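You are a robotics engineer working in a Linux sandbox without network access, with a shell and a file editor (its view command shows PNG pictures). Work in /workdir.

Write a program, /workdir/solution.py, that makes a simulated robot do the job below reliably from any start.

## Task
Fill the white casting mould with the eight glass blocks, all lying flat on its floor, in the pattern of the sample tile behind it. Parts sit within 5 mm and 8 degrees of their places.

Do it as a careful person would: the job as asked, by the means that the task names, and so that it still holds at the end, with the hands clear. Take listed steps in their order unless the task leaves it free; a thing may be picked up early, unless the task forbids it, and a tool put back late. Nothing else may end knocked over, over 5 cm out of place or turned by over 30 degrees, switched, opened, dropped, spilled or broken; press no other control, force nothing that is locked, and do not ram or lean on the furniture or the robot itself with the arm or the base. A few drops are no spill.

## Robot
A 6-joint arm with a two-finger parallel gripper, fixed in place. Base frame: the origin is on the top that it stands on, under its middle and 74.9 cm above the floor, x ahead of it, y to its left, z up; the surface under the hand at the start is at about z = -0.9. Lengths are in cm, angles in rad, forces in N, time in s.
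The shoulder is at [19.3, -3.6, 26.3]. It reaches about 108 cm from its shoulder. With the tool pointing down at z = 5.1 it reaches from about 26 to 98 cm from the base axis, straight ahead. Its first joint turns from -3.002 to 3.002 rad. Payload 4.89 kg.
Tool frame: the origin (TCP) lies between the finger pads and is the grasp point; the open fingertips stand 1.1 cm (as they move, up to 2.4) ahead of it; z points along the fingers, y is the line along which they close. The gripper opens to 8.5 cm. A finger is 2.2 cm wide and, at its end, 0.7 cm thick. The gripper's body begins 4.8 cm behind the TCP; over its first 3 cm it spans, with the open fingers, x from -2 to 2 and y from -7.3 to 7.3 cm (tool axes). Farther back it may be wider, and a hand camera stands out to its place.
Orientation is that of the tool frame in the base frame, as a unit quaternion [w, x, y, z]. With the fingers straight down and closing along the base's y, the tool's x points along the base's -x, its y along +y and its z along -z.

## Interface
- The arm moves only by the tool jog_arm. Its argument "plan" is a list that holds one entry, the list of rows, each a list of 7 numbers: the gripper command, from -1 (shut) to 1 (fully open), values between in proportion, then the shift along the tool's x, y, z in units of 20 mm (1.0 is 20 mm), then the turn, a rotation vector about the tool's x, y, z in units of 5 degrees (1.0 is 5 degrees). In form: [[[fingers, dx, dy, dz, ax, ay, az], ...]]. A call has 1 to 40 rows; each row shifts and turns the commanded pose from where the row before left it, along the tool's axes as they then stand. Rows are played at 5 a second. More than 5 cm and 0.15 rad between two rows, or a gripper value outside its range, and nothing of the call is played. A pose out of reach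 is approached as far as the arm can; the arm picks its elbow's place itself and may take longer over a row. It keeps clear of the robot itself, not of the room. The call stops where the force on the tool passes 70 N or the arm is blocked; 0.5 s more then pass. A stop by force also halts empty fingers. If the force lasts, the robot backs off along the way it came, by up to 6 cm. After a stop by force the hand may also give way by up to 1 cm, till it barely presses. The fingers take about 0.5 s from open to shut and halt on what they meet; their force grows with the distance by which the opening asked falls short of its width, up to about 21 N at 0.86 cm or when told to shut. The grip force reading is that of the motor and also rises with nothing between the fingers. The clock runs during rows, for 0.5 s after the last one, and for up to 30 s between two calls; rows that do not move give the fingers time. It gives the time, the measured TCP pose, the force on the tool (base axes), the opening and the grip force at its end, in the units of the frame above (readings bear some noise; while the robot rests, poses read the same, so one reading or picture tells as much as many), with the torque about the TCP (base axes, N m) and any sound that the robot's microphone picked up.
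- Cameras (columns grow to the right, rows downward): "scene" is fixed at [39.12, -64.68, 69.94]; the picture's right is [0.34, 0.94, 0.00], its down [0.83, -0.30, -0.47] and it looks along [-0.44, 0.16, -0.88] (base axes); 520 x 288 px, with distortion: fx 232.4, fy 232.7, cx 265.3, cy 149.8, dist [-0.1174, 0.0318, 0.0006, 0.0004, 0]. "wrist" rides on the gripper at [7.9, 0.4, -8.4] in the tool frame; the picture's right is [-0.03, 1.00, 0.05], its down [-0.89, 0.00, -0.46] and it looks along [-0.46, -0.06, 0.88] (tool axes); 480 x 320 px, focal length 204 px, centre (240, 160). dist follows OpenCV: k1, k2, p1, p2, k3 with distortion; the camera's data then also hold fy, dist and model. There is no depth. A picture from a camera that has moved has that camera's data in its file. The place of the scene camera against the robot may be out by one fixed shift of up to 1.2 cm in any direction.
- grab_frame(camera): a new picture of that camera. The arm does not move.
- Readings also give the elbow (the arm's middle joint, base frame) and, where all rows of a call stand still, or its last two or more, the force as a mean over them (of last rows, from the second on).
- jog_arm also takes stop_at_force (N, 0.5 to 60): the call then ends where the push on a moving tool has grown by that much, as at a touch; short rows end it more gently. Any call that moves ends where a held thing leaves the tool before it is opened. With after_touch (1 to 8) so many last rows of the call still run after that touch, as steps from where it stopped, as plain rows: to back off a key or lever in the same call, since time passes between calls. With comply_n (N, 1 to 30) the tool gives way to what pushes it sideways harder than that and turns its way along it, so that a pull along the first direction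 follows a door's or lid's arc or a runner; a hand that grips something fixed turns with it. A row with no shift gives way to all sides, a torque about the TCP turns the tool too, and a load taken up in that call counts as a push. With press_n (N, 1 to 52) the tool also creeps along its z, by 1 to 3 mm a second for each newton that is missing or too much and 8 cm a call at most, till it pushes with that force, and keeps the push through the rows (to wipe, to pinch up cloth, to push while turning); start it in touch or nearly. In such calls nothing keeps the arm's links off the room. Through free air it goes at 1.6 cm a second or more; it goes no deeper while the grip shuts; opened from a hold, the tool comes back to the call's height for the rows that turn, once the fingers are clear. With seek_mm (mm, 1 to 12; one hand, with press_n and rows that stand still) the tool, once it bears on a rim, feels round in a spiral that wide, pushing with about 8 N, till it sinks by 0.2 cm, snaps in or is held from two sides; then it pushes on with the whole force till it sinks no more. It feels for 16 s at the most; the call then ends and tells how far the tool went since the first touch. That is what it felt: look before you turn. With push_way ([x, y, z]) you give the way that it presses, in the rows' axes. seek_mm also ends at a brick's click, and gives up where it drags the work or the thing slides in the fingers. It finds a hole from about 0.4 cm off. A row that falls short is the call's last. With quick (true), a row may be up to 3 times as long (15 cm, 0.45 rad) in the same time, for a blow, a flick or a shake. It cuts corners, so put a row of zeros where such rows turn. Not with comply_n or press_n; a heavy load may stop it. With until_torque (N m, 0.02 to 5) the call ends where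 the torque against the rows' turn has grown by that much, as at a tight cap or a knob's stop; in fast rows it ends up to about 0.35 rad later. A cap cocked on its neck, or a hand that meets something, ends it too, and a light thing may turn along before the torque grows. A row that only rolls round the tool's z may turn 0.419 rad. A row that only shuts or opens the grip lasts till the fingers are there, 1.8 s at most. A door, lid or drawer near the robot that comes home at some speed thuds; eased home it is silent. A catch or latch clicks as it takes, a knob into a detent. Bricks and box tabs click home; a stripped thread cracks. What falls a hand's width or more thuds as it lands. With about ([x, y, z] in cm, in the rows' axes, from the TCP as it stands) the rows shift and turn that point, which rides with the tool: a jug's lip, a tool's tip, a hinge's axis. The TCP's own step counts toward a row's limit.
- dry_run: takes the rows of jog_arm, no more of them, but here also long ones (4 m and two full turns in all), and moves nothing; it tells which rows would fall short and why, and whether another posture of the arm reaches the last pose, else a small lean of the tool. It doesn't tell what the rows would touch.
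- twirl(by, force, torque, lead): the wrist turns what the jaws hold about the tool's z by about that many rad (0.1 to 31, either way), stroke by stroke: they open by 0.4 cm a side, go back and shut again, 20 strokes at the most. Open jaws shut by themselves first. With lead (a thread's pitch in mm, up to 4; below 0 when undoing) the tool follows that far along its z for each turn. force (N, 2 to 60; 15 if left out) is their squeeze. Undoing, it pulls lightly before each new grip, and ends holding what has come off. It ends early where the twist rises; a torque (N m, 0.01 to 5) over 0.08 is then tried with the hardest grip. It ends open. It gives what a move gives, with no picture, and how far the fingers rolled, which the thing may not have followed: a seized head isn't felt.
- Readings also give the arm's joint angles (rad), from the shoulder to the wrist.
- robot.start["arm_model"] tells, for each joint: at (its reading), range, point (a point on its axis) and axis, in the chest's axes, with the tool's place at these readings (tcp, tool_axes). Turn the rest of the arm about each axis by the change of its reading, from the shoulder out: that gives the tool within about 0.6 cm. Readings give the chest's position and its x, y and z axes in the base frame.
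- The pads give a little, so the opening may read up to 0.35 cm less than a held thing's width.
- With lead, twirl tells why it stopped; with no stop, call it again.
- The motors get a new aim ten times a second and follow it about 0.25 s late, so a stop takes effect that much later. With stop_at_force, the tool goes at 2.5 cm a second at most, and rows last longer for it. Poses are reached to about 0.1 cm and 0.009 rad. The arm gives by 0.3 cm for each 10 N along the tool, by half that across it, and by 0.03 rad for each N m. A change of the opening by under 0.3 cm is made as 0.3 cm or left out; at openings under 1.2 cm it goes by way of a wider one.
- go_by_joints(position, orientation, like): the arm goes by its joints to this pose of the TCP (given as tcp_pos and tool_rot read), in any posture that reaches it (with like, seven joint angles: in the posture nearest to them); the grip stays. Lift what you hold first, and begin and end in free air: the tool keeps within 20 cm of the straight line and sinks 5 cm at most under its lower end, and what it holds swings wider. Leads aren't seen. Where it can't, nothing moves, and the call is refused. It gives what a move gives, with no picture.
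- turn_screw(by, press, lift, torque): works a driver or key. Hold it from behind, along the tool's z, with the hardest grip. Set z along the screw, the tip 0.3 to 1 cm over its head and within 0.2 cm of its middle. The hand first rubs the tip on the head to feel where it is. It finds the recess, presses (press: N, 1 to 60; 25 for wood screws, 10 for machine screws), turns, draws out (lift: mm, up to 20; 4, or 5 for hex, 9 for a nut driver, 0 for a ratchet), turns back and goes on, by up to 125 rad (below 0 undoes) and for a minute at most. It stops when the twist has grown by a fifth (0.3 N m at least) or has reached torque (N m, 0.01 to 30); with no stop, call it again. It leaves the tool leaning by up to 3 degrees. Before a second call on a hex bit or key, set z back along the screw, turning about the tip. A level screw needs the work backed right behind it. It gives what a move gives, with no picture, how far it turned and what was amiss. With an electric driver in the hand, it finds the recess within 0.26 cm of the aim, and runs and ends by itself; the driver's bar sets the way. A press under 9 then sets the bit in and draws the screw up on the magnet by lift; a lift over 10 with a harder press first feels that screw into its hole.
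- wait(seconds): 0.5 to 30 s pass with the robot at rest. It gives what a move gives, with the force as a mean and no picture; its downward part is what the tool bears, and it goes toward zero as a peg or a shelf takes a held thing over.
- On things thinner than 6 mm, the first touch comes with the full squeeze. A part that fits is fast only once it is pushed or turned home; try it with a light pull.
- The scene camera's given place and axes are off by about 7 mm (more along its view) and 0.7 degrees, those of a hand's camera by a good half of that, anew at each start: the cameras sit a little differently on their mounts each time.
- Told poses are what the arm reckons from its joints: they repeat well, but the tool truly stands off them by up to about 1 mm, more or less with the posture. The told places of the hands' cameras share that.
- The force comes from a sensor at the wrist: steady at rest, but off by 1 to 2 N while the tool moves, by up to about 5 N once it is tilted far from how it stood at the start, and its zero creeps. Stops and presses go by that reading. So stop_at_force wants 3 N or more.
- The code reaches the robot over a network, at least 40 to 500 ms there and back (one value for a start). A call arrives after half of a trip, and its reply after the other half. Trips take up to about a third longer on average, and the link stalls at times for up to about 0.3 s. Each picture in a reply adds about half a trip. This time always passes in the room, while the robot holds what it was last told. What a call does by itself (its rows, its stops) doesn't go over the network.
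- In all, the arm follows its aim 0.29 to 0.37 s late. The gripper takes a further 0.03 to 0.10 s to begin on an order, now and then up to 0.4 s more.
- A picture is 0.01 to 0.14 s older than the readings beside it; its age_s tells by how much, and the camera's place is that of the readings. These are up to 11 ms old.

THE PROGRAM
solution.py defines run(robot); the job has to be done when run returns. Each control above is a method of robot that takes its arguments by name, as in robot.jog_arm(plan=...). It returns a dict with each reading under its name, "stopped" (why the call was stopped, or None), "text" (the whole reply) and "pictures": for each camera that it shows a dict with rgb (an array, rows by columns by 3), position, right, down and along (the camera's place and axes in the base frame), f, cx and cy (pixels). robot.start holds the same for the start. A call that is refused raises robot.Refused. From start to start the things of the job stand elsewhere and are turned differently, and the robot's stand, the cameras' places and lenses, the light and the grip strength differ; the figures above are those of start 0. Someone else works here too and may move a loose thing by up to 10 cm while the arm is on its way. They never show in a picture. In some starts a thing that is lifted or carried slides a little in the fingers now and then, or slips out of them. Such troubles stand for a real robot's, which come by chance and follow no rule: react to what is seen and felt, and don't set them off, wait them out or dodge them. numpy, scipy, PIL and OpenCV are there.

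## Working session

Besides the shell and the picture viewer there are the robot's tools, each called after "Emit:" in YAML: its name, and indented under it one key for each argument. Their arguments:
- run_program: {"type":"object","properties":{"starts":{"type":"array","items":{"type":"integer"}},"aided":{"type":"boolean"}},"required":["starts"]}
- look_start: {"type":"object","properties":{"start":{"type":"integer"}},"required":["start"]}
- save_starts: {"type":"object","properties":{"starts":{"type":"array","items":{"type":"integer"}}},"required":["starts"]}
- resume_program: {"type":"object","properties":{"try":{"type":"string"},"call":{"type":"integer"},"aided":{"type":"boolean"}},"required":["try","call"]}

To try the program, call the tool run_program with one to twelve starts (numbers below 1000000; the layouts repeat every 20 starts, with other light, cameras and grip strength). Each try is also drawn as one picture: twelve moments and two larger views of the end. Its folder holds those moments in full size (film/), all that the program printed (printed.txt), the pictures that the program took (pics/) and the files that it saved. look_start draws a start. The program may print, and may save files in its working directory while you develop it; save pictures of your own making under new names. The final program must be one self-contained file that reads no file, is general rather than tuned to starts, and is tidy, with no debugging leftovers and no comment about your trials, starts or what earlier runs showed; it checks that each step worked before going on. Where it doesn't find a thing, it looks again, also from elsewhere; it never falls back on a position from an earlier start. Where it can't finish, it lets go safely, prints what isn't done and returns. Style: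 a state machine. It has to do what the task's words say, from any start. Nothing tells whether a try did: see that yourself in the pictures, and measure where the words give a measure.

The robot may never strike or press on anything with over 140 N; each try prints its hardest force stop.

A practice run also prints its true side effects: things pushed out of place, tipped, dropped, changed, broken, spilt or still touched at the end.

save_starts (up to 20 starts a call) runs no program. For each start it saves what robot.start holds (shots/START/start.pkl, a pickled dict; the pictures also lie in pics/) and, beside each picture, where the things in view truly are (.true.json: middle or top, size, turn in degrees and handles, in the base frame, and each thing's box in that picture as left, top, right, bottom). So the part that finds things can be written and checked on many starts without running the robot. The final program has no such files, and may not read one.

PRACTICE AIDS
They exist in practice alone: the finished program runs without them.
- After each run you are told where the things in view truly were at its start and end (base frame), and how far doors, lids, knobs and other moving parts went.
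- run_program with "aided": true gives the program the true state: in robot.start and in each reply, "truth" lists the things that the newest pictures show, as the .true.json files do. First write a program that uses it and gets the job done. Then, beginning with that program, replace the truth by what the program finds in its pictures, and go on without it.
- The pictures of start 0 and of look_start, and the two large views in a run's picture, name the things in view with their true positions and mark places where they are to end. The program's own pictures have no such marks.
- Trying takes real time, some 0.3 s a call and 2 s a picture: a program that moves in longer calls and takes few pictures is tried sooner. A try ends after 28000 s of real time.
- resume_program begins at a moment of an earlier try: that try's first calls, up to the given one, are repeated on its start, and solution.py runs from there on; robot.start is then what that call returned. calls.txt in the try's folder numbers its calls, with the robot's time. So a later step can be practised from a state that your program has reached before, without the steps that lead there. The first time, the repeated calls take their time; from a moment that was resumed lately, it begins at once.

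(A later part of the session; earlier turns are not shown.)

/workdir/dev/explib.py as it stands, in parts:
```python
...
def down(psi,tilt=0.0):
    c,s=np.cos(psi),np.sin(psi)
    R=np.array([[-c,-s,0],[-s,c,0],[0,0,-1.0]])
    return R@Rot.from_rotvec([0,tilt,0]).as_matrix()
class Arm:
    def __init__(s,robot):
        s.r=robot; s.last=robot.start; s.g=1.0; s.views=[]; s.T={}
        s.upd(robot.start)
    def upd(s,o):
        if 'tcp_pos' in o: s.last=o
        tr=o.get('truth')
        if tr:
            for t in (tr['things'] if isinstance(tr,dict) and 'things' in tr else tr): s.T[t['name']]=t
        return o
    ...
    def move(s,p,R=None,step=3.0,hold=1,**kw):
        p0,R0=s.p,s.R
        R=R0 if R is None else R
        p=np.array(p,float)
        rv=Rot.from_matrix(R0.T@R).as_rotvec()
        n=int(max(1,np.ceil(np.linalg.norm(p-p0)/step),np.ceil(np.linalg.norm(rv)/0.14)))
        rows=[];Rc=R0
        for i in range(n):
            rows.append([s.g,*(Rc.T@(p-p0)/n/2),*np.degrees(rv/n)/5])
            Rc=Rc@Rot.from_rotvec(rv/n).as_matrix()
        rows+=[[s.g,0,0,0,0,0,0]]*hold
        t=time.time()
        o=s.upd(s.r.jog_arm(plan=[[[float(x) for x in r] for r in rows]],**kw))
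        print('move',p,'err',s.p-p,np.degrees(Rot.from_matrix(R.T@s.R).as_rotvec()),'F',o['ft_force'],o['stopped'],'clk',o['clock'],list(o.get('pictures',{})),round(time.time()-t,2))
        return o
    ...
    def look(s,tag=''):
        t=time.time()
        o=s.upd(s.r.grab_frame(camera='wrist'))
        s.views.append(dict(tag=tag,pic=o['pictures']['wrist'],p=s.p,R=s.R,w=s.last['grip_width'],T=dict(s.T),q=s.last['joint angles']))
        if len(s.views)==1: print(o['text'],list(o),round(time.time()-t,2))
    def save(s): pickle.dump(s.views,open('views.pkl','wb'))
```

```bash
cd /workdir; cut -c1-330 runs/005_start20/printed.txt
```

```text
[ 10.   0. -15.] 1 {} err [0.04 0.01 0.01] [0. 0. 0.] [-0.6, -0.2, 0.1] [0.02, -0.08, 0.0] None
[ 0.  0. -3.] 1 {} err [ 0.01  0.   -0.  ] [0. 0. 0.] [-0.2, -0.3, -0.1] [0.05, -0.02, 0.02] None
[ 0.  0. -3.] 1 {} err [ 0.02 -0.04 -0.01] [0. 0. 0.] [0.0, -0.4, 0.3] [0.05, 0.01, 0.02] None
[ 0.  0. -3.] 1 {} err [ 0.   -0.02  0.03] [0. 0. 0.] [0.3, -0.2, 0.1] [0.02, 0.05, 0.01] None
[0. 0. 3.] 1 {} err [0.02 0.01 0.03] [0. 0. 0.] [-0.2, 0.1, -0.2] [0.0, -0.04, -0.02] None
[0. 0. 3.] 1 {} err [0.02 0.02 0.02] [0. 0. 0.] [0.2, -0.2, -0.4] [0.02, 0.03, -0.01] None
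[0. 0. 3.] 1 {} err [0.02 0.03 0.02] [0. 0. 0.] [-0.5, -0.3, -0.3] [0.05, -0.07, -0.02] None
[ 0.  0. -1.] 1 {} err [0.01 0.   0.03] [0. 0. 0.] [-0.2, -0.1, 0.3] [0.01, -0.03, 0.02] None
[ 0.  0. -1.] 1 {} err [0.01 0.01 0.04] [0. 0. 0.] [-0.5, 0.0, -0.1] [-0.01, -0.06, 0.01] None
[ 0.  0. -1.] 1 {} err [0.02 0.01 0.03] [0. 0. 0.] [-0.1, -0.4, 0.0] [0.04, -0.01, 0.02] None
[ 0.  0. -1.] 1 {} err [ 0.   -0.01  0.03] [0. 0. 0.] [-0.1, 0.5, 0.1] [-0.06, -0.02, 0.01] None
[ 0.  0. -1.] 1 {} err [ 0.02 -0.03  0.07] [0. 0. 0.] [0.2, -0.2, 0.3] [0.03, 0.03, 0.01] None
[ 0.  0. -1.] 1 {} err [ 0.02 -0.01 -0.  ] [0. 0. 0.] [-0.1, 0.2, 0.0] [-0.02, -0.01, 0.02] None
[ 0.   0.  -0.3] 1 {} err [0.02 0.01 0.01] [0. 0. 0.] [-0.3, -0.3, 0.0] [0.04, -0.03, 0.0] None
[ 0.   0.  -0.3] 1 {} err [0.01 0.02 0.03] [0. 0. 0.] [-0.4, -0.2, 0.4] [0.03, -0.04, 0.02] None
[ 0.   0.  -0.3] 1 {} err [0.   0.01 0.02] [0. 0. 0.] [0.0, 0.0, 0.4] [0.0, 0.0, 0.02] None
[ 0.   0.  -0.3] 1 {} err [ 0.   -0.02  0.  ] [0. 0. 0.] [0.0, -0.1, 0.3] [0.02, 0.0, 0.01] None
[ 0.   0.  -0.3] 1 {} err [0.02 0.01 0.  ] [0. 0. 0.] [-0.3, -0.2, 0.4] [0.04, -0.04, 0.0] None
[ 0.   0.  -0.3] 1 {} err [0.   0.01 0.05] [0. 0. 0.] [0.0, 0.2, 0.3] [-0.02, 0.02, 0.01] None
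[ 0.   0.  -0.1] 1 {} err [-0.01  0.02  0.02] [0. 0. 0.] [-0.2, -0.4, 0.4] [0.06, -0.01, 0.01] None
[ 0.   0.  -0.1] 1 {} err [-0.02  0.    0.03] [0. 0. 0.] [0.1, -0.3, 0.4] [0.05, 0.03, 0.01] None
[ 0.   0.  -0.1] 1 {} err [0.   0.01 0.03] [0. 0. 0.] [-0.1, -0.3, 0.1] [0.06, 0.01, 0.0] None
[ 0.   0.  -0.1] 1 {} err [ 0.01 -0.02  0.01] [0. 0. 0.] [-0.2, -0.3, 0.0] [0.04, -0.02, -0.01] None
[ 0.   0.  -0.1] 1 {} err [ 0.01  0.02 -0.01] [0. 0. 0.] [-0.1, -0.1, 0.1] [0.02, -0.01, 0.0] None
[ 0.   0.  -0.1] 1 {} err [0.   0.01 0.02] [0. 0. 0.] [-0.3, -0.1, 0.1] [0.02, -0.03, -0.01] None
[0.03 0.   0.  ] 1 {} err [-0.03  0.01  0.02] [0. 0. 0.] [-0.2, 0.0, 0.2] [-0.01, -0.02, -0.01] None
[0.03 0.   0.  ] 1 {} err [ 0.05  0.01 -0.  ] [0. 0. 0.] [-0.4, -0.1, 0.3] [0.02, -0.05, 0.0] None
[0.03 0.   0.  ] 1 {} err [ 0.02  0.01 -0.  ] [0. 0. 0.] [-0.6, -0.3, 0.3] [0.06, -0.08, -0.02] None
[0.03 0.   0.  ] 1 {} err [-0.01  0.01 -0.  ] [0. 0. 0.] [-0.5, 0.0, 0.2] [0.0, -0.07, -0.01] None
[0.03 0.   0.  ] 1 {} err [-0.04  0.01 -0.  ] [0. 0. 0.] [-0.7, -0.3, 0.2] [0.05, -0.11, -0.01] None
[0.03 0.   0.  ] 1 {} err [ 0.01  0.02 -0.  ] [0. 0. 0.] [-0.4, -0.2, 0.0] [0.04, -0.08, 0.0] None
[0.   0.01 0.  ] 1 {} err [ 0.01  0.01 -0.  ] [0. 0. 0.] [-0.6, -0.1, 0.0] [0.02, -0.09, 0.01] None
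[0.   0.01 0.  ] 1 {} err [ 0.01  0.   -0.  ] [0. 0. 0.] [-0.6, -0.2, 0.1] [0.02, -0.09, 0.0] None
[0.   0.01 0.  ] 1 {} err [ 0.01 -0.01 -0.  ] [0. 0. 0.] [-0.5, -0.4, 0.1] [0.05, -0.07, -0.02] None
[0.   0.01 0.  ] 1 {} err [ 0.01 -0.02 -0.  ] [0. 0. 0.] [-0.6, -0.3, 0.0] [0.05, -0.09, 0.0] None
[0.   0.01 0.  ] 1 {} err [ 0.01 -0.03 -0.  ] [0. 0. 0.] [-0.6, -0.2, -0.2] [0.03, -0.08, -0.02] None
[0.   0.01 0.  ] 1 {} err [ 0.01 -0.04 -0.  ] [0. 0. 0.] [-0.6, -0.2, 0.0] [0.03, -0.09, -0.01] None
[0. 0. 0.] 1 {} err [ 0.01 -0.04 -0.  ] [0. 0. 0.] [-0.7, -0.2, 0.0] [0.01, -0.1, -0.01] None
[0. 0. 0.] 1 {} err [ 0.01 -0.04 -0.  ] [0. 0. 0.] [-0.7, 0.0, 0.0] [0.0, -0.11, 0.0] None
[0. 0. 0.] 1 {} err [ 0.01 -0.04 -0.  ] [0. 0. 0.] [-0.6, -0.2, 0.0] [0.03, -0.09, 0.0] None
[0. 0. 0.] 1 {} err [ 0.01 -0.04 -0.  ] [0. 0. 0.] [-0.8, -0.3, 0.0] [0.03, -0.12, -0.01] None
[0. 0. 0.] 1 {} err [ 0.01 -0.04 -0.  ] [0. 0. 0.] [-0.6, -0.2, -0.1] [0.02, -0.1, -0.01] None
[0. 0. 0.] 1 {} err [ 0.01 -0.04 -0.  ] [0. 0. 0.] [-0.8, 0.1, 0.0] [-0.02, -0.12, 0.01] None
[0. 0. 1.] 1 {} err [ 0.02 -0.01  0.07] [0. 0. 0.] [-0.3, -0.2, -0.5] [0.02, -0.06, -0.01] None
[0. 0. 1.] 1 {} err [0.03 0.01 0.03] [0. 0. 0.] [-0.2, 0.1, -0.4] [-0.02, -0.02, -0.01] None
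[0. 0. 1.] 1 {} err [ 0.01  0.   -0.  ] [0. 0. 0.] [-0.3, 0.1, -0.6] [0.0, -0.03, 0.0] None
[0. 0. 1.] 1 {} err [0.01 0.   0.01] [0. 0. 0.] [-0.2, -0.3, -0.6] [0.05, -0.03, -0.03] None
[0. 0. 1.] 1 {} err [0.01 0.05 0.04] [0. 0. 0.] [0.1, 0.3, -0.4] [-0.04, 0.01, -0.02] None
[0. 0. 1.] 1 {} err [0.03 0.06 0.05] [0. 0. 0.] [-0.3, -0.1, -0.5] [0.01, -0.04, -0.01] None
[ 0.  0. -1.] 0 {'stop_at_force': 4} err [0.01 0.03 0.01] [0. 0. 0.] [0.2, -0.2, 0.2] [0.02, 0.02, 0.01] None
[ 0.  0. -1.] 0 {'stop_at_force': 4} err [ 0.02  0.01 -0.01] [0. 0. 0.] [0.0, -0.2, -0.1] [0.02, 0.0, 0.0] None
[ 0.  0. -1.] 0 {'stop_at_force': 4} err [ 0.01 -0.01  0.06] [0. 0. 0.] [-0.4, -0.3, -0.1] [0.06, -0.07, 0.01] None
[ 0.  0. -1.] 0 {'stop_at_force': 4} err [ 0.01 -0.02  0.02] [0. 0. 0.] [-0.1, -0.3, 0.5] [0.03, -0.02, 0.0] None
[ 0.  0. -1.] 0 {'stop_at_force': 4} err [0.01 0.   0.02] [0. 0. 0.] [-0.4, -0.1, -0.1] [0.01, -0.06, 0.0] None
[0. 0. 1.] 0 {} err [ 0.    0.04 -0.01] [0. 0. 0.] [-0.3, 0.1, -0.7] [-0.02, -0.03, -0.02] None
   wait [ 0.    0.04 -0.  ] [0.1, 0.2, -0.8]
[0. 0. 1.] 0 {} err [0.01 0.03 0.02] [0. 0. 0.] [-0.2, 0.2, -0.7] [-0.03, -0.03, -0.02] None
   wait [0.01 0.03 0.05] [0.0, -0.1, -0.4]
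[0. 0. 1.] 0 {} err [0.02 0.03 0.02] [0. 0. 0.] [-0.1, -0.1, -0.6] [-0.01, -0.02, -0.02] None
   wait [0.02 0.02 0.02] [-0.1, -0.2, -0.7]
[0. 0. 1.] 0 {} err [0.02 0.06 0.02] [0. 0. 0.] [-0.3, 0.1, -0.4] [0.0, -0.03, -0.01] None
   wait [0.01 0.04 0.04] [-0.2, -0.1, -0.3]
[0. 0. 1.] 0 {} err [0.03 0.   0.03] [0. 0. 0.] [-0.4, 0.2, -0.5] [-0.03, -0.06, -0.01] None
   wait [0.02 0.02 0.04] [-0.4, 0.1, -0.8]
[0. 0. 1.] 6 {} err [0.   0.05 0.  ] [0. 0. 0.] [-0.5, 0.0, -0.4] [0.0, -0.07, -0.02] None
[0. 0. 1.] 6 {} err [0.02 0.   0.04] [0. 0. 0.] [0.0, -0.1, -0.8] [0.01, 0.01, -0.03] None
[0. 0. 1.] 6 {} err [0.03 0.   0.03] [0. 0. 0.] [-0.1, -0.1, -0.8] [0.0, -0.01, -0.01] None
[0. 0. 1.] 6 {} err [ 0.01  0.01 -0.05] [0. 0. 0.] [-0.3, 0.0, -0.4] [0.0, -0.04, -0.02] None
[0. 0. 1.] 6 {} err [-0.02  0.01  0.02] [0. 0. 0.] [0.0, -0.2, -0.9] [0.03, 0.0, -0.02] None
{'stopped': None, 'text': 'would fall short: row 2 (row 2: joint 3 at its end (1 is at the shoulder); short by 74.6 cm and 0.0 rad; no clear posture reaches the last pose from here)', 'would fall short': 'row 2 (row 2: joint 3 at its end (1 is at the shoulder); short by 74.6 cm and 0.0 rad; no clear posture reaches the last pose
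{'stopped': None, 'text': 'every row is in reach', 'every row is in reach': '', 'truth': [{'name': 'casting mould', 'centre': [20.6, -54.4, 0.2], 'size': [14.1, 14.1, 2.2], 'yaw': -109.0, 'tilt': 0, 'foot_top_z': [-0.9, 1.3]}, {'name': 'blue glass block', 'centre': [29.9, -23.1, 0.1], 'size': [4.3, 3.4, 2.0], 'yaw': -31.0, 'tilt
{'stopped': None, 'text': 'would fall short: row 1 (row 1: joint 6 at its end (1 is at the shoulder); short by 0.2 cm and 1.239 rad; another posture of the arm reaches the last pose)', 'would fall short': 'row 1 (row 1: joint 6 at its end (1 is at the shoulder); short by 0.2 cm and 1.239 rad; another posture of the arm reaches t
dict_keys(['stopped', 'text', 'taken', 'truth', 'pictures'])
```

```bash
cd /workdir; python3 - <<'EOF'
s=open('dev/explib.py').read()
s=s.replace("s.upd(robot.start)\n","s.upd(robot.start); s.cp=s.p; s.cR=s.R\n")
s=s.replace("p0,R0=s.p,s.R","p0,R0=s.cp,s.cR")
s=s.replace("        print('move',p,","        s.cp,s.cR=p,R\n        if o['stopped']: s.cp=np.array([p[0],p[1],s.p[2]])\n        if o['stopped'] or np.linalg.norm(s.p-p)>0.15: print('move',p,")
s=s.replace("p=s.p,R=s.R,","p=s.p,R=s.R,cp=s.cp,cR=s.cR,").replace("        if len(s.views)==1: print(o['text'],list(o),round(time.time()-t,2))\n","")
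open('dev/explib.py','w').write(s)
EOF
cat dev/explib.py > solution.py; cat >> solution.py <<'EOF'
def run(robot):
    a=Arm(robot)
    pickle.dump({k:v for k,v in robot.start.items()},open('start.pkl','wb'))
    m=a.T['casting mould']; c=np.array(m['centre']); z0,z1=m['foot_top_z']
    az=np.arctan2(c[1],c[0]); psi=az+1.0
    h=np.array([np.cos(psi),np.sin(psi),0]); l=np.array([-h[1],h[0],0])
    def P(f,s,z):
        p=(c+f*h+s*l)[:2]; r=np.linalg.norm(p); return np.array([*(p*np.clip(r,38,88)/r),z])
    a.move([*a.cp[:2],31])
    a.move(P(0,0,31),down(psi),step=4.5); a.look('m30')
    a.move(P(10,0,31),down(psi),step=4.5); a.look('m30b')
    b=a.T['sample board']; bc=np.array(b['centre']); d=bc-c
    psi=np.arctan2(d[1],d[0]); h=np.array([np.cos(psi),np.sin(psi),0]); l=np.array([-h[1],h[0],0])
    for i,f in enumerate((-20,-3,14)):
        for s in (-28,-14,0,14,28)[::1 if i%2==0 else -1]:
            a.move(P(f,s,31),down(psi),step=4.5); a.look('survey')
    y=np.radians(b['yaw']+90); y=psi+(y-psi+np.pi/2)%np.pi-np.pi/2; hb=np.array([np.cos(y),np.sin(y),0])
    a.move(bc*[1,1,0]-10*hb+[0,0,29],down(y,-0.2),step=4.5); a.look('sample')
    a.move(bc*[1,1,0]-12*hb+[0,0,26],down(y,-0.45),step=4.5); a.look('sample2')
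    a.move(P(0,0,26),down(psi),step=4.5)
    a.move(P(0,0,18),down(az+1.2),step=4.5); a.look('m18')
    for k in range(4):
        a.move(P(0,0,9),down(az-.3+2.36-k*1.571),step=4.5); a.look('m9')
    a.move(P(0,0,16),step=4.5); a.look('m16')
    a.save()
EOF
```

```text
(no output)
```

Emit:
run_program:
  starts: [0,1,2,3,4,5,6,7,8,9]
  aided: true

```text
start 0: the program ran to its end; ended at 55 s after 52 calls; force stops 0; side effects: none; picture: runs/006_start0/film.png
truly, at the start (base frame, cm): casting mould middle [20.6, -54.4, 0.2], turned -108.0 degrees; blue glass block middle [30.0, -23.1, 0.1], turned -31.0 degrees; teal glass block middle [25.5, -77.1, 0.1], turned 52.0 degrees; green glass block middle [9.8, -39.5, 0.1], turned -99.0 degrees; orange glass block middle [15.1, -76.1, 0.1], turned -120.0 degrees; yellow glass block middle [25.7, -40.5, 0.1], turned -39.0 degrees; purple glass block middle [7.1, -62.9, 0.1], turned -153.0 degrees; red glass block middle [19.1, -67.2, 0.1], turned -82.0 degrees; black glass block middle [43.8, -38.0, 0.1], turned 18.0 degrees; powder stock jar middle [-10.1, -70.0, 4.9], turned -75.0 degrees
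truly, at the end (base frame, cm): casting mould middle [20.6, -54.4, 0.2], turned -108.0 degrees; blue glass block middle [30.0, -23.1, 0.1], turned -31.0 degrees; teal glass block middle [25.5, -77.1, 0.1], turned 52.0 degrees; green glass block middle [9.8, -39.5, 0.1], turned -99.0 degrees; orange glass block middle [15.1, -76.1, 0.1], turned -120.0 degrees; yellow glass block middle [25.7, -40.5, 0.1], turned -39.0 degrees; purple glass block middle [7.1, -62.9, 0.1], turned -153.0 degrees; red glass block middle [19.1, -67.2, 0.1], turned -82.0 degrees; black glass block middle [43.8, -38.0, 0.1], turned 18.0 degrees; powder stock jar middle [-10.1, -70.0, 4.9], turned -75.0 degrees; powder stock jar middle [9.4, -92.7, 4.9], turned -43.0 degrees; sample board middle [45.9, -53.0, 7.0], turned -119.0 degrees; kitchen roll middle [22.7, -101.9, 10.6], turned -42.0 degrees
truly, parts that move: small spray bottle trigger turns from 0 (shut) to 20 (open) degrees: -0 at the start, -0 to -0 on the way, -0 at the end
move [ -0.143 -41.526  31.   ] err [ 0.223 -4.364 -0.04 ] [ 0.347 -0.105  0.074] F [0.0, -0.8, 0.1] None clk 12.9 [] 0.69
move [ -1.264 -37.979  31.   ] err [ 1.354 -7.931 -0.04 ] [ 0.232 -0.108  0.074] F [0.0, -0.6, 0.0] None clk 14.0 [] 0.48
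move [ 19.634 -32.535  31.   ] err [ 1.376 -7.835 -0.01 ] [ 0.232 -0.108 -0.04 ] F [0.0, -0.5, 0.0] None clk 16.1 [] 0.96
move [ 16.831 -40.587  31.   ] err [ 1.299 -7.863 -0.06 ] [ 0.118 -0.111  0.074] F [0.3, 0.2, 0.2] None clk 17.6 [] 0.73
move [ 17.605 -54.566  31.   ] err [ 1.295 -7.864 -0.05 ] [-0.115 -0.003 -0.04 ] F [-0.1, -0.2, 0.1] None clk 19.6 [] 0.87
move [ 18.378 -68.544  31.   ] err [ 1.352 -7.826 -0.04 ] [-0.115 -0.003 -0.04 ] F [-0.1, -0.3, 0.0] None clk 21.5 [] 0.98
move [ 19.152 -82.523  31.   ] err [ 1.108 -3.817 -0.1  ] [ 0.115  0.003 -0.04 ] F [0.1, -0.2, -0.2] None clk 23.0 [] 1.0
move [ 35.63  -80.464  31.   ] err [-9.25  -4.866 -0.15 ] [0.566 0.245 0.074] F [0.5, -0.4, 0.2] None clk 24.4 [] 0.64
move [ 35.352 -67.605  31.   ] err [-9.292 -4.885 -0.32 ] [0.569 0.13  0.074] F [0.6, -0.8, 0.3] None clk 26.3 [] 1.06
move [ 34.579 -53.626  31.   ] err [-9.239 -4.924 -0.41 ] [0.569 0.13  0.074] F [0.1, -0.5, 0.4] None clk 28.2 [] 0.88
move [ 33.805 -39.648  31.   ] err [-9.325 -4.912 -0.57 ] [0.569 0.13  0.074] F [0.6, -0.3, 0.1] None clk 30.2 [] 0.83
move [ 33.032 -25.669  31.   ] err [-9.262 -4.911 -0.72 ] [ 0.576 -0.099 -0.04 ] F [0.3, -0.7, 0.2] None clk 32.1 [] 0.92
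move [ 37.154 -48.152  29.   ] err [-9.294 -4.978 -0.51 ] [ 0.296 -0.122 -0.287] F [0.3, -0.4, 0.7] None clk 34.4 [] 1.05
move [ 35.405 -47.182  26.   ] err [-9.255 -4.958 -0.48 ] [ 0.53  -0.401 -0.478] F [0.2, -0.4, 0.6] None clk 36.0 [] 0.64
move [ 20.6 -54.4  26. ] err [-9.29 -4.96 -0.43] [ 0.347 -0.105 -0.155] F [0.2, -0.1, 0.2] None clk 38.3 [] 1.06
move [ 20.6 -54.4  18. ] err [-9.29 -4.98 -0.39] [0.688 0.112 0.068] F [0.2, -0.6, 0.9] None clk 39.6 [] 1.02
move [ 20.6 -54.4   9. ] err [-9.24 -5.1  -0.46] [0.674 0.18  0.1  ] F [0.0, -0.6, 0.7] None clk 42.2 [] 1.4
move [ 20.6 -54.4   9. ] err [-9.24 -5.08 -0.48] [ 0.536 -0.202 -0.13 ] F [0.4, -0.5, 0.6] None clk 45.7 [] 1.53
move [ 20.6 -54.4   9. ] err [-9.27 -5.12 -0.46] [-0.683 -0.435 -0.028] F [0.1, -0.5, 0.2] None clk 49.2 [] 1.54
move [ 20.6 -54.4   9. ] err [-9.27 -5.13 -0.48] [-0.201  0.443  0.061] F [-0.2, -0.1, 0.1] None clk 52.8 [] 1.66
move [ 20.6 -54.4  16. ] err [-9.24 -5.01 -0.45] [-0.201  0.443 -0.046] F [0.1, -0.5, 0.2] None clk 54.3 [] 0.65

start 1: the program ran to its end; ended at 55 s after 52 calls; force stops 0; side effects: none; picture: runs/006_start1/film.png
truly, at the start (base frame, cm): casting mould middle [39.8, -50.4, 1.1], turned 48.0 degrees; blue glass block middle [29.2, -25.5, 1.0], turned 28.0 degrees; teal glass block middle [54.8, -63.6, 1.0], turned 76.0 degrees; green glass block middle [20.1, -33.5, 1.0], turned -74.0 degrees; orange glass block middle [52.4, -76.2, 1.0], turned 25.0 degrees; yellow glass block middle [37.9, -29.8, 1.0], turned -71.0 degrees; purple glass block middle [26.7, -64.9, 1.0], turned 105.0 degrees; red glass block middle [46.7, -64.9, 1.0], turned -158.0 degrees; black glass block middle [44.4, -23.4, 1.0], turned -175.0 degrees; clay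 pot middle [27.5, -7.5, 2.3], turned -85.0 degrees; pen pot middle [58.3, -11.2, 4.9], turned 77.0 degrees; sample board middle [64.1, -45.2, 8.5], turned -57.0 degrees; blue glass puck middle [41.5, 1.4, 0.9], turned -47.0 degrees; support bar middle [26.3, 4.7, 0.7], turned 6.0 degrees
truly, at the end (base frame, cm): casting mould middle [39.8, -50.4, 1.1], turned 48.0 degrees; blue glass block middle [29.2, -25.5, 1.0], turned 28.0 degrees; teal glass block middle [54.8, -63.6, 1.0], turned 76.0 degrees; green glass block middle [20.1, -33.5, 1.0], turned -74.0 degrees; orange glass block middle [52.4, -76.2, 1.0], turned 25.0 degrees; yellow glass block middle [37.9, -29.8, 1.0], turned -71.0 degrees; purple glass block middle [26.7, -64.9, 1.0], turned 105.0 degrees; red glass block middle [46.7, -64.9, 1.0], turned -158.0 degrees; black glass block middle [44.4, -23.4, 1.0], turned -175.0 degrees; sample board middle [64.1, -45.2, 8.5], turned -57.0 degrees; kitchen roll middle [29.0, -81.8, 11.4], turned -35.0 degrees

start 2: the program ran to its end; ended at 53 s after 52 calls; force stops 0; side effects: none; picture: runs/006_start2/film.png
truly, at the start (base frame, cm): casting mould middle [48.5, -35.9, 0.2], turned -72.0 degrees; blue glass block middle [39.1, -9.9, 0.1], turned -11.0 degrees; teal glass block middle [65.5, -48.7, 0.1], turned 81.0 degrees; green glass block middle [43.9, -22.2, 0.1], turned -7.0 degrees; orange glass block middle [71.2, -58.5, 0.1], turned 10.0 degrees; yellow glass block middle [57.9, -21.2, 0.1], turned 128.0 degrees; purple glass block middle [48.8, -53.0, 0.1], turned -64.0 degrees; red glass block middle [67.5, -31.9, 0.1], turned 96.0 degrees; black glass block middle [57.2, -8.8, 0.1], turned 177.0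 degrees; pen pot middle [61.7, 7.9, 3.8], turned 66.0 degrees; sample board middle [72.8, -15.9, 7.1], turned -65.0 degrees; blue glass puck middle [33.9, 8.6, -0.1], turned -42.0 degrees; clay pot middle [26.1, 2.7, 1.5], turned -60.0 degrees
truly, at the end (base frame, cm): casting mould middle [48.5, -35.9, 0.2], turned -72.0 degrees; blue glass block middle [39.1, -9.9, 0.1], turned -11.0 degrees; teal glass block middle [65.5, -48.7, 0.1], turned 81.0 degrees; green glass block middle [43.9, -22.2, 0.1], turned -7.0 degrees; orange glass block middle [71.2, -58.5, 0.1], turned 10.0 degrees; yellow glass block middle [57.9, -21.2, 0.1], turned 128.0 degrees; purple glass block middle [48.8, -53.0, 0.1], turned -64.0 degrees; red glass block middle [67.5, -31.9, 0.1], turned 96.0 degrees; black glass block middle [57.2, -8.8, 0.1], turned 177.0 degrees; sample board middle [72.8, -15.9, 7.1], turned -65.0 degrees

start 3: the program ran to its end; ended at 79 s after 52 calls; force stops 0; side effects: none; picture: runs/006_start3/film.png
truly, at the start (base frame, cm): casting mould middle [67.6, -18.4, 0.9], turned -28.0 degrees; blue glass block middle [42.7, -4.0, 0.8], turned 10.0 degrees; teal glass block middle [89.5, -17.0, 0.8], turned 102.0 degrees; green glass block middle [56.1, -26.4, 0.8], turned -46.0 degrees; orange glass block middle [96.2, -27.7, 0.8], turned -75.0 degrees; yellow glass block middle [54.8, -4.9, 0.8], turned -3.0 degrees; purple glass block middle [78.9, -36.9, 0.8], turned -81.0 degrees; red glass block middle [81.3, -21.5, 0.8], turned -85.0 degrees; black glass block middle [50.1, 5.3, 0.8], turned -150.0 degrees
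truly, at the end (base frame, cm): casting mould middle [69.6, -16.1, 0.9], turned -28.0 degrees; blue glass block middle [42.7, -4.0, 0.8], turned 10.0 degrees; teal glass block middle [89.5, -17.0, 0.8], turned 102.0 degrees; green glass block middle [56.1, -26.4, 0.8], turned -46.0 degrees; orange glass block middle [96.2, -27.7, 0.8], turned -75.0 degrees; yellow glass block middle [54.8, -4.9, 0.8], turned -3.0 degrees; purple glass block middle [78.9, -36.9, 0.8], turned -81.0 degrees; red glass block middle [81.3, -21.5, 0.8], turned -85.0 degrees; black glass block middle [50.1, 5.3, 0.8], turned -150.0 degrees; sample board middle [77.9, 1.3, 8.8], turned -18.0 degrees; kitchen roll middle [87.6, -51.9, 11.1], turned -111.0 degrees

start 4: the program ran to its end; ended at 60 s after 52 calls; force stops 0; side effects: none; picture: runs/006_start4/film.png
truly, at the start (base frame, cm): casting mould middle [32.6, -58.8, 0.3], turned -80.0 degrees; blue glass block middle [34.1, -43.2, 0.2], turned 16.0 degrees; teal glass block middle [46.8, -75.9, 0.2], turned 122.0 degrees; green glass block middle [16.9, -56.1, 0.2], turned 22.0 degrees; orange glass block middle [44.4, -90.2, 0.2], turned -119.0 degrees; yellow glass block middle [43.4, -50.0, 0.2], turned -77.0 degrees; purple glass block middle [13.7, -73.5, 0.2], turned -92.0 degrees; red glass block middle [36.0, -74.7, 0.2], turned -51.0 degrees; black glass block middle [44.5, -38.7, 0.2], turned -174.0 degrees; kitchen roll middle [3.3, -95.3, 10.6], turned -149.0 degrees
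truly, at the end (base frame, cm): casting mould middle [32.6, -58.8, 0.3], turned -80.0 degrees; blue glass block middle [34.1, -43.2, 0.2], turned 16.0 degrees; teal glass block middle [46.8, -75.9, 0.2], turned 122.0 degrees; green glass block middle [16.9, -56.1, 0.2], turned 22.0 degrees; orange glass block middle [44.4, -90.2, 0.2], turned -119.0 degrees; yellow glass block middle [43.4, -50.0, 0.2], turned -77.0 degrees; purple glass block middle [13.7, -73.5, 0.2], turned -92.0 degrees; red glass block middle [36.0, -74.7, 0.2], turned -51.0 degrees; black glass block middle [44.5, -38.7, 0.2], turned -174.0 degrees; sample board middle [57.0, -58.3, 7.3], turned -72.0 degrees
move [ 47.489 -61.39   29.   ] err [-0.089 -0.16  -0.06 ] [ 0.118 -0.037  0.408] F [-0.4, -0.5, 0.1] None clk 39.4 [] 1.22

start 5: the program ran to its end; ended at 62 s after 52 calls; force stops 0; side effects: none; picture: runs/006_start5/film.png
truly, at the start (base frame, cm): casting mould middle [22.8, -54.9, 0.2], turned -99.0 degrees; blue glass block middle [29.0, -24.0, 0.1], turned -72.0 degrees; teal glass block middle [28.4, -73.2, 0.1], turned -56.0 degrees; green glass block middle [7.7, -41.1, 0.1], turned -178.0 degrees; orange glass block middle [28.5, -82.2, 0.1], turned -141.0 degrees; yellow glass block middle [26.7, -35.9, 0.1], turned -41.0 degrees; purple glass block middle [5.7, -59.0, 0.1], turned -140.0 degrees; red glass block middle [20.5, -69.9, 0.1], turned -85.0 degrees; black glass block middle [36.2, -32.6, 0.1], turned 136.0 degrees; sample board middle [47.9, -54.3, 7.4], turned -120.0 degrees; clay pot middle [26.3, -8.0, 1.4], turned -92.0 degrees
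truly, at the end (base frame, cm): casting mould middle [22.8, -54.9, 0.2], turned -99.0 degrees; blue glass block middle [29.0, -24.0, 0.1], turned -72.0 degrees; teal glass block middle [28.4, -73.2, 0.1], turned -56.0 degrees; green glass block middle [7.7, -41.1, 0.1], turned -178.0 degrees; orange glass block middle [28.5, -82.2, 0.1], turned -141.0 degrees; yellow glass block middle [26.7, -35.9, 0.1], turned -41.0 degrees; purple glass block middle [5.7, -59.0, 0.1], turned -140.0 degrees; red glass block middle [20.5, -69.9, 0.1], turned -85.0 degrees; black glass block middle [36.2, -32.6, 0.1], turned 136.0 degrees; sample board middle [47.9, -54.3, 7.4], turned -120.0 degrees
move [  2.471 -41.382  31.   ] err [ 0.079 -3.468  0.01 ] [-0.001  0.115  0.109] F [0.3, -0.4, -0.4] None clk 15.4 [] 1.01
move [  2.956 -37.885  31.   ] err [-0.406 -6.985  0.01 ] [-0.001  0.115  0.109] F [0.3, -0.3, -0.4] None clk 16.6 [] 0.47
move [ 21.981 -30.997  31.   ] err [-0.361 -6.963 -0.02 ] [-0.001  0.115  0.109] F [0.7, 0.3, -0.5] None clk 18.8 [] 0.94
move [ 19.466 -40.976  31.   ] err [-0.356 -6.964  0.04 ] [-0.001  0.115  0.109] F [0.7, 0.0, -0.7] None clk 21.4 [] 1.09
move [ 19.801 -54.972  31.   ] err [-0.391 -6.938  0.03 ] [-0.116  0.113  0.109] F [0.2, 0.1, -0.1] None clk 23.5 [] 0.82
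move [ 20.135 -68.968  31.   ] err [-0.395 -6.872 -0.05 ] [-0.116  0.113  0.109] F [0.3, 0.2, -0.3] None clk 25.5 [] 1.03
move [ 20.47  -82.964  31.   ] err [-0.49  -3.436 -0.09 ] [0.113 0.116 0.109] F [0.0, -0.5, -0.4] None clk 27.5 [] 0.85
move [ 36.366 -80.135  31.   ] err [-6.676 -4.425 -0.14 ] [ 0.577 -0.337  0.223] F [0.5, -0.5, 0.1] None clk 29.9 [] 1.12
move [ 37.131 -68.561  31.   ] err [-6.571 -4.409 -0.24 ] [ 0.462 -0.338  0.223] F [-0.6, -0.5, -0.5] None clk 32.8 [] 1.13
move [ 36.796 -54.565  31.   ] err [-6.596 -4.355 -0.42 ] [ 0.577 -0.337  0.109] F [0.3, -0.6, 0.2] None clk 34.8 [] 0.88
move [ 36.461 -40.569  31.   ] err [-6.501 -4.421 -0.57 ] [ 0.577 -0.337  0.109] F [0.4, -1.3, -0.2] None clk 36.9 [] 0.84
move [ 36.127 -26.573  31.   ] err [-6.527 -4.417 -0.78 ] [ 0.462 -0.338  0.109] F [0.0, -0.3, -0.3] None clk 38.9 [] 0.82
move [ 39.24 -49.3   29.  ] err [-6.54 -4.45 -0.44] [ 0.326 -0.159 -0.088] F [0.0, -0.5, -1.0] None clk 41.4 [] 1.06
move [ 37.508 -48.3    26.   ] err [-6.548 -4.5   -0.45 ] [ 0.355 -0.516 -0.097] F [1.0, 0.6, -0.7] None clk 43.0 [] 0.75
move [ 22.8 -54.9  26. ] err [-6.57 -4.44 -0.45] [ 0.346 -0.225 -0.12 ] F [0.7, -0.1, 0.3] None clk 45.5 [] 1.15
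move [ 22.8 -54.9  18. ] err [-6.48 -4.51 -0.48] [ 0.461 -0.224 -0.182] F [0.5, -0.3, 0.7] None clk 46.8 [] 0.97
move [ 22.8 -54.9   9. ] err [-6.51 -4.6  -0.51] [ 0.365  0.299 -0.344] F [0.4, -0.4, -0.2] None clk 49.5 [] 1.21
move [ 22.8 -54.9   9. ] err [-6.51 -4.61 -0.51] [ 0.532 -0.556 -0.021] F [1.4, -0.6, 0.1] None clk 53.1 [] 1.51
move [ 22.8 -54.9   9. ] err [-6.5  -4.62 -0.51] [-0.262 -0.25  -0.008] F [0.4, 0.0, 0.0] None clk 56.7 [] 1.71
move [ 22.8 -54.9   9. ] err [-6.46 -4.58 -0.49] [-0.432  0.155  0.063] F [1.0, -0.6, -0.3] None clk 60.3 [] 1.52
move [ 22.8 -54.9  16. ] err [-6.48 -4.5  -0.43] [-0.432  0.155 -0.045] F [0.6, -0.5, -0.8] None clk 62.1 [] 0.66

start 6: the program ran to its end; ended at 53 s after 52 calls; force stops 0; side effects: none; picture: runs/006_start6/film.png
truly, at the start (base frame, cm): casting mould middle [25.6, -63.8, 0.8], turned -94.0 degrees; blue glass block middle [39.0, -36.6, 0.7], turned -66.0 degrees; teal glass block middle [42.0, -82.3, 0.7], turned 98.0 degrees; green glass block middle [9.8, -52.1, 0.7], turned -84.0 degrees; orange glass block middle [36.6, -92.1, 0.7], turned 39.0 degrees; yellow glass block middle [28.0, -47.3, 0.7], turned -119.0 degrees; purple glass block middle [12.4, -69.0, 0.7], turned -51.0 degrees; red glass block middle [29.4, -80.2, 0.7], turned -102.0 degrees; black glass block middle [38.3, -49.9, 0.7], turned 163.0 degrees; clay pot middle [25.7, -22.1, 1.9], turned -52.0 degrees; blue glass puck middle [35.3, -21.0, 0.5], turned -98.0 degrees; support bar middle [32.7, -9.1, 0.3], turned -6.0 degrees; pen pot middle [56.4, -31.9, 4.3], turned 68.0 degrees; support bar middle [31.9, -1.5, 0.3], turned -2.0 degrees
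truly, at the end (base frame, cm): casting mould middle [25.6, -63.8, 0.8], turned -94.0 degrees; blue glass block middle [39.0, -36.6, 0.7], turned -66.0 degrees; green glass block middle [9.8, -52.1, 0.7], turned -84.0 degrees; orange glass block middle [36.6, -92.1, 0.7], turned 39.0 degrees; yellow glass block middle [28.0, -47.3, 0.7], turned -119.0 degrees; purple glass block middle [12.4, -69.0, 0.7], turned -51.0 degrees; red glass block middle [29.4, -80.2, 0.7], turned -102.0 degrees; black glass block middle [38.3, -49.9, 0.7], turned 163.0 degrees; sample board middle [50.0, -63.6, 8.5], turned -76.0 degrees; powder stock jar middle [-7.3, -59.8, 5.3], turned -17.0 degrees; clay pot middle [25.7, -22.1, 1.9], turned -52.0 degrees
truly, parts that move: small spray bottle trigger turns from 0 (shut) to 20 (open) degrees: -0 at the start, -0 to -0 on the way, -0 at the end
move [  5.568 -87.824  31.   ] err [-0.088  0.194 -0.09 ] [0.344 0.001 0.011] F [-0.3, 0.2, 0.1] None clk 7.9 [] 1.31
move [  5.613 -37.583  31.   ] err [-0.053 -5.457  0.02 ] [ 0.344 -0.113  0.011] F [0.0, -0.3, -0.6] None clk 14.2 [] 0.58
move [ 22.371 -35.826  31.   ] err [-0.021 -5.464 -0.02 ] [0.229 0.001 0.011] F [0.8, 0.0, -0.6] None clk 15.9 [] 0.85
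move [ 22.485 -49.825  31.   ] err [-0.075 -5.495 -0.02 ] [0.115 0.    0.011] F [0.2, -0.1, -0.3] None clk 17.6 [] 0.88
move [ 22.6   -63.825  31.   ] err [-0.12  -5.495 -0.04 ] [0.115 0.    0.011] F [-0.2, 0.1, -0.5] None clk 19.4 [] 0.86
move [ 22.715 -77.824  31.   ] err [-0.055 -5.506  0.01 ] [0.115 0.    0.011] F [0.0, -0.5, -0.9] None clk 21.1 [] 0.75
move [ 21.233 -85.4    31.   ] err [ 0.797 -0.66  -0.05 ] [0.229 0.001 0.011] F [0.6, -0.1, -0.8] None clk 22.3 [] 0.67
move [ 35.063 -80.713  31.   ] err [ 0.837 -0.667 -0.02 ] [0.229 0.001 0.011] F [0.1, -0.4, -0.4] None clk 24.1 [] 0.84
move [ 39.714 -77.685  31.   ] err [ 0.836 -0.645 -0.08 ] [0.229 0.001 0.011] F [0.1, -0.6, -0.5] None clk 26.3 [] 1.01
move [ 39.6   -63.685  31.   ] err [ 0.86  -0.665 -0.12 ] [0.229 0.001 0.011] F [0.5, -0.2, -1.1] None clk 28.8 [] 1.13
move [ 39.485 -49.686  31.   ] err [ 0.855 -0.624 -0.15 ] [0.229 0.001 0.011] F [-0.1, -0.4, -0.6] None clk 30.6 [] 0.86
move [ 39.37  -35.686  31.   ] err [ 0.82  -0.684 -0.22 ] [0.229 0.001 0.011] F [0.4, -0.5, -0.7] None clk 32.3 [] 0.83
move [ 40.297 -66.019  29.   ] err [ 0.853 -0.661 -0.1  ] [0.132 0.142 0.137] F [-0.7, -0.3, -0.6] None clk 34.6 [] 1.14
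move [ 38.356 -66.503  26.   ] err [ 0.914 -0.687 -0.1  ] [ 0.035 -0.183 -0.039] F [-0.8, -0.8, -0.9] None clk 36.0 [] 0.61
move [ 25.6 -63.8  26. ] err [ 0.82 -0.68 -0.11] [ 0.345 -0.342  0.011] F [-0.2, 0.4, 0.4] None clk 37.7 [] 0.89
move [ 25.6 -63.8  18. ] err [ 0.83 -0.76 -0.06] [ 0.231 -0.343  0.16 ] F [0.4, 0.0, -0.3] None clk 39.0 [] 0.91
move [ 25.6 -63.8   9. ] err [ 0.87 -0.76 -0.16] [ 0.048 -0.104  0.198] F [-0.2, -0.5, -0.3] None clk 41.3 [] 1.1
move [ 25.6 -63.8   9. ] err [ 0.86 -0.77 -0.17] [ 0.068 -0.147  0.121] F [0.0, 0.2, 0.3] None clk 44.7 [] 1.42
move [ 25.6 -63.8   9. ] err [ 0.86 -0.77 -0.14] [ 0.097 -0.208 -0.185] F [0.5, -0.2, -0.2] None clk 48.0 [] 1.51
move [ 25.6 -63.8   9. ] err [ 0.87 -0.78 -0.17] [-0.108  0.039 -0.01 ] F [-0.1, -0.3, 0.0] None clk 51.4 [] 1.53
move [ 25.6 -63.8  16. ] err [ 0.81 -0.71 -0.12] [-0.108  0.039 -0.157] F [0.7, 0.1, -0.9] None clk 52.7 [] 0.67

start 7: the program ran to its end; ended at 60 s after 52 calls; force stops 0; side effects: none; picture: runs/006_start7/film.png
truly, at the start (base frame, cm): casting mould middle [21.7, -58.4, 0.2], turned -96.0 degrees; blue glass block middle [21.9, -43.6, 0.1], turned -22.0 degrees; teal glass block middle [42.0, -73.9, 0.1], turned 111.0 degrees; green glass block middle [9.5, -49.3, 0.1], turned -34.0 degrees; orange glass block middle [21.4, -77.5, 0.1], turned 89.0 degrees; yellow glass block middle [31.5, -44.0, 0.1], turned -68.0 degrees; purple glass block middle [15.0, -69.0, 0.1], turned 62.0 degrees; red glass block middle [29.7, -74.9, 0.1], turned -22.0 degrees; black glass block middle [39.8, -45.5, 0.1], turned 137.0 degrees; kitchen roll middle [46.5, -31.5, 10.6], turned -54.0 degrees; sample board middle [53.0, -56.7, 7.1], turned -70.0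 degrees; blue glass puck middle [45.2, -11.8, 0.0], turned -133.0 degrees; clay pot middle [30.8, -14.5, 1.4], turned -102.0 degrees
truly, at the end (base frame, cm): casting mould middle [21.7, -58.4, 0.2], turned -96.0 degrees; blue glass block middle [21.9, -43.6, 0.1], turned -22.0 degrees; teal glass block middle [42.0, -73.9, 0.1], turned 111.0 degrees; green glass block middle [9.5, -49.3, 0.1], turned -34.0 degrees; orange glass block middle [21.4, -77.5, 0.1], turned 89.0 degrees; yellow glass block middle [31.5, -44.0, 0.1], turned -68.0 degrees; purple glass block middle [15.0, -69.0, 0.1], turned 62.0 degrees; red glass block middle [29.7, -74.9, 0.1], turned -22.0 degrees; black glass block middle [39.8, -45.5, 0.1], turned 137.0 degrees; pen pot middle [-1.2, -77.7, 3.8], turned -20.0 degrees; sample board middle [53.0, -56.7, 7.1], turned -70.0 degrees; kitchen roll middle [46.5, -31.5, 10.6], turned -54.0 degrees
move [  0.254 -37.999  31.   ] err [ 0.676 -7.451  0.   ] [-0.111 -0.118  0.245] F [0.6, -0.1, -0.1] None clk 16.2 [] 0.52
move [ 18.606 -33.133  31.   ] err [ 0.764 -7.487 -0.04 ] [-0.115 -0.003  0.245] F [0.5, -0.6, -0.1] None clk 18.5 [] 0.97
move [ 17.945 -44.583  31.   ] err [ 0.705 -7.577 -0.02 ] [-0.111 -0.118  0.245] F [0.5, -0.4, 0.4] None clk 20.3 [] 0.8
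move [ 18.704 -58.563  31.   ] err [ 0.756 -7.537  0.02 ] [-0.115 -0.003  0.245] F [0.6, 0.1, 0.3] None clk 22.4 [] 0.89
move [ 19.464 -72.542  31.   ] err [ 0.686 -7.558 -0.03 ] [-0.115 -0.003  0.245] F [0.2, -0.3, 0.1] None clk 24.4 [] 0.99
move [ 20.029 -85.69   31.   ] err [ 0.361 -0.75  -0.06 ] [0.344 0.009 0.245] F [0.7, 0.2, 0.4] None clk 25.9 [] 0.72
move [ 35.073 -80.709  31.   ] err [ 0.367 -0.751 -0.07 ] [0.344 0.009 0.13 ] F [0.7, 0.1, 0.4] None clk 27.9 [] 0.98
move [ 36.439 -71.62   31.   ] err [ 0.341 -0.74  -0.16 ] [0.344 0.009 0.245] F [0.9, -0.1, 0.5] None clk 29.8 [] 0.77
move [ 35.679 -57.641  31.   ] err [ 0.361 -0.729 -0.18 ] [0.344 0.009 0.245] F [0.3, -0.8, 0.6] None clk 31.8 [] 0.91
move [ 34.92  -43.661  31.   ] err [ 0.38  -0.789 -0.3  ] [0.458 0.012 0.245] F [0.7, -1.0, 0.4] None clk 33.9 [] 0.85
move [ 34.161 -29.682  31.   ] err [ 0.379 -0.758 -0.36 ] [0.344 0.009 0.245] F [1.1, -0.3, -0.1] None clk 35.9 [] 0.91
move [ 43.603 -60.12   29.   ] err [ 0.327 -0.84  -0.23 ] [ 0.498  0.011 -0.073] F [0.3, 0.0, 0.1] None clk 38.7 [] 1.22
move [ 41.724 -60.804  26.   ] err [ 0.366 -0.826 -0.21 ] [ 0.528 -0.046 -0.205] F [0.6, 0.3, -0.8] None clk 40.3 [] 0.95
move [ 21.7 -58.4  26. ] err [ 0.41 -0.75 -0.18] [0.344 0.009 0.016] F [1.4, -0.4, 0.0] None clk 42.6 [] 0.97
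move [ 21.7 -58.4  18. ] err [ 0.37 -0.85 -0.26] [ 0.23   0.113 -0.174] F [0.0, -0.1, 0.3] None clk 44.0 [] 0.66
move [ 21.7 -58.4   9. ] err [ 0.34 -0.88 -0.27] [0.314 0.141 0.104] F [0.6, -0.5, 0.5] None clk 46.6 [] 1.15
move [ 21.7 -58.4   9. ] err [ 0.33 -0.88 -0.27] [ 0.429 -0.163  0.238] F [0.5, -0.2, 0.3] None clk 50.2 [] 1.57
move [ 21.7 -58.4   9. ] err [ 0.32 -0.89 -0.28] [ 0.036 -0.361  0.232] F [0.3, -0.2, 0.2] None clk 53.9 [] 1.63
move [ 21.7 -58.4   9. ] err [ 0.33 -0.9  -0.3 ] [-0.133  0.296 -0.04 ] F [0.2, -0.1, 1.1] None clk 57.5 [] 1.56
move [ 21.7 -58.4  16. ] err [ 0.34 -0.84 -0.21] [-0.199  0.443 -0.04 ] F [0.7, -0.5, 0.3] None clk 59.4 [] 0.72

start 8: the program ran to its end; ended at 57 s after 52 calls; force stops 0; side effects: none; picture: runs/006_start8/film.png
truly, at the start (base frame, cm): casting mould middle [39.2, -50.8, 1.2], turned -77.0 degrees; blue glass block middle [45.5, -18.1, 1.1], turned -79.0 degrees; teal glass block middle [55.7, -67.3, 1.1], turned 12.0 degrees; green glass block middle [31.0, -35.9, 1.1], turned 48.0 degrees; orange glass block middle [63.7, -72.8, 1.1], turned -77.0 degrees; yellow glass block middle [42.1, -33.0, 1.1], turned -62.0 degrees; purple glass block middle [32.6, -69.3, 1.1], turned -35.0 degrees; red glass block middle [45.9, -68.6, 1.1], turned -70.0 degrees; black glass block middle [40.8, -23.1, 1.1], turned -150.0 degrees; pen pot middle [68.9, -14.8, 5.2], turned 45.0 degrees; sample board middle [59.6, -41.4, 8.8], turned -82.0 degrees; blue glass puck middle [41.3, -3.0, 0.8], turned -93.0 degrees; clay pot middle [31.0, -3.4, 2.2], turned -76.0 degrees
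truly, at the end (base frame, cm): casting mould middle [39.2, -50.8, 1.2], turned -77.0 degrees; blue glass block middle [45.5, -18.1, 1.1], turned -79.0 degrees; teal glass block middle [55.7, -67.3, 1.1], turned 12.0 degrees; green glass block middle [31.0, -35.9, 1.1], turned 48.0 degrees; orange glass block middle [63.7, -72.8, 1.1], turned -77.0 degrees; yellow glass block middle [42.1, -33.0, 1.1], turned -62.0 degrees; purple glass block middle [32.6, -69.3, 1.1], turned -35.0 degrees; red glass block middle [45.9, -68.6, 1.1], turned -70.0 degrees; black glass block middle [40.8, -23.1, 1.1], turned -150.0 degrees; sample board middle [59.6, -41.4, 8.8], turned -82.0 degrees

start 9: the program ran to its end; ended at 57 s after 52 calls; force stops 0; side effects: none; picture: runs/006_start9/film.png
truly, at the start (base frame, cm): casting mould middle [34.1, -58.6, 1.2], turned -97.0 degrees; blue glass block middle [37.3, -31.1, 1.1], turned -38.0 degrees; teal glass block middle [55.0, -71.1, 1.1], turned -116.0 degrees; green glass block middle [22.1, -50.5, 1.1], turned -70.0 degrees; orange glass block middle [42.3, -82.1, 1.1], turned -11.0 degrees; yellow glass block middle [35.0, -42.4, 1.1], turned -28.0 degrees; purple glass block middle [32.5, -78.9, 1.1], turned -121.0 degrees; red glass block middle [41.7, -73.2, 1.1], turned -66.0 degrees; black glass block middle [47.9, -38.6, 1.1], turned -127.0 degrees; clay pot middle [28.1, -17.5, 2.5], turned -115.0 degrees; blue glass puck middle [40.2, -10.7, 0.9], turned -65.0 degrees; pen pot middle [63.1, -23.7, 5.0], turned 90.0 degrees; support bar middle [28.7, -2.9, 0.6], turned 8.0 degrees; support bar middle [27.9, 3.1, 0.6], turned 8.0 degrees; sample board middle [54.9, -54.0, 9.1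], turned -99.0 degrees
truly, at the end (base frame, cm): casting mould middle [34.1, -58.6, 1.2], turned -97.0 degrees; blue glass block middle [37.3, -31.1, 1.1], turned -38.0 degrees; teal glass block middle [55.0, -71.1, 1.1], turned -116.0 degrees; green glass block middle [22.1, -50.5, 1.1], turned -70.0 degrees; orange glass block middle [42.3, -82.1, 1.1], turned -11.0 degrees; yellow glass block middle [35.0, -42.4, 1.1], turned -28.0 degrees; purple glass block middle [32.5, -78.9, 1.1], turned -121.0 degrees; red glass block middle [41.7, -73.2, 1.1], turned -66.0 degrees; black glass block middle [47.9, -38.6, 1.1], turned -127.0 degrees; sample board middle [54.9, -54.0, 9.1], turned -99.0 degrees; powder stock jar middle [20.0, -91.5, 5.7], turned -134.0 degrees; clay pot middle [28.1, -17.5, 2.5], turned -115.0 degrees
move [  8.855 -36.954  31.   ] err [ 0.245 -0.986 -0.02 ] [0.101 0.126 0.069] F [0.3, -0.3, 0.1] None clk 15.9 [] 0.81
move [ 25.125 -31.908  31.   ] err [ 0.205 -0.972 -0.04 ] [-0.025  0.228  0.069] F [-0.2, -0.5, 0.4] None clk 17.8 [] 0.82
move [ 28.148 -45.578  31.   ] err [ 0.252 -1.022 -0.01 ] [-0.139  0.215  0.069] F [0.2, 0.2, 0.7] None clk 19.8 [] 0.87
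move [ 31.171 -59.248  31.   ] err [ 0.189 -0.992  0.02 ] [-0.025  0.228  0.069] F [0.1, 0.0, -0.1] None clk 21.8 [] 0.88
move [ 34.194 -72.918  31.   ] err [ 0.186 -1.022 -0.06 ] [-0.139  0.215  0.069] F [0.3, -0.7, 0.2] None clk 23.7 [] 0.88
move [ 34.75  -80.848  31.   ] err [ 0.17  -0.972 -0.05 ] [-0.025  0.228  0.069] F [0.4, 0.5, 0.5] None clk 25.3 [] 0.63
move [ 47.909 -73.815  31.   ] err [ 0.211 -1.055 -0.05 ] [-0.025  0.228  0.069] F [0.1, -1.0, -0.4] None clk 27.2 [] 0.79
move [ 50.793 -69.247  31.   ] err [ 0.207 -1.003  0.01 ] [-0.025  0.228  0.069] F [-0.1, -0.3, -0.2] None clk 28.8 [] 0.72
move [ 47.77  -55.577  31.   ] err [ 0.26  -1.043 -0.03 ] [0.089 0.24  0.069] F [-0.1, 0.1, 0.0] None clk 30.8 [] 0.88
move [ 44.747 -41.907  31.   ] err [ 0.243 -0.993 -0.03 ] [0.089 0.24  0.069] F [0.1, -0.3, 0.3] None clk 32.7 [] 0.8
move [ 41.723 -28.237  31.   ] err [ 0.217 -1.033 -0.02 ] [-0.025  0.228  0.069] F [0.7, -0.2, -0.2] None clk 34.7 [] 0.82
move [ 45.023 -52.436  29.   ] err [ 0.167 -1.004  0.   ] [-0.084  0.294 -0.115] F [0.5, 0.5, 0.3] None clk 37.0 [] 1.03
move [ 43.048 -52.123  26.   ] err [ 0.212 -0.977  0.01 ] [ 0.056 -0.2    0.055] F [0.5, -0.6, 0.9] None clk 38.6 [] 0.7
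move [ 34.1 -58.6  26. ] err [ 0.13 -1.02 -0.02] [-0.101 -0.126  0.182] F [0.5, -0.4, 0.5] None clk 40.7 [] 0.94
move [ 34.1 -58.6  18. ] err [ 0.17 -1.03 -0.04] [-0.105 -0.123  0.004] F [0.3, 0.5, 0.0] None clk 42.0 [] 0.88
move [ 34.1 -58.6   9. ] err [ 0.17 -1.01 -0.02] [-0.145 -0.212 -0.085] F [0.5, 0.0, 0.7] None clk 44.6 [] 1.27
move [ 34.1 -58.6   9. ] err [ 0.15 -0.99 -0.08] [-0.063 -0.22   0.12 ] F [0.9, -0.2, 0.7] None clk 48.2 [] 1.55
move [ 34.1 -58.6   9. ] err [ 0.13 -0.99 -0.04] [-0.044 -0.156  0.148] F [0.1, -0.7, 0.0] None clk 51.7 [] 1.72
move [ 34.1 -58.6   9. ] err [ 0.19 -0.97 -0.08] [ 0.079 -0.142 -0.014] F [0.0, -0.1, 0.6] None clk 55.3 [] 1.54
move [ 34.1 -58.6  16. ] err [ 0.22 -0.99 -0.03] [-0.031 -0.11  -0.014] F [0.0, -0.2, -0.5] None clk 56.8 [] 0.71
```

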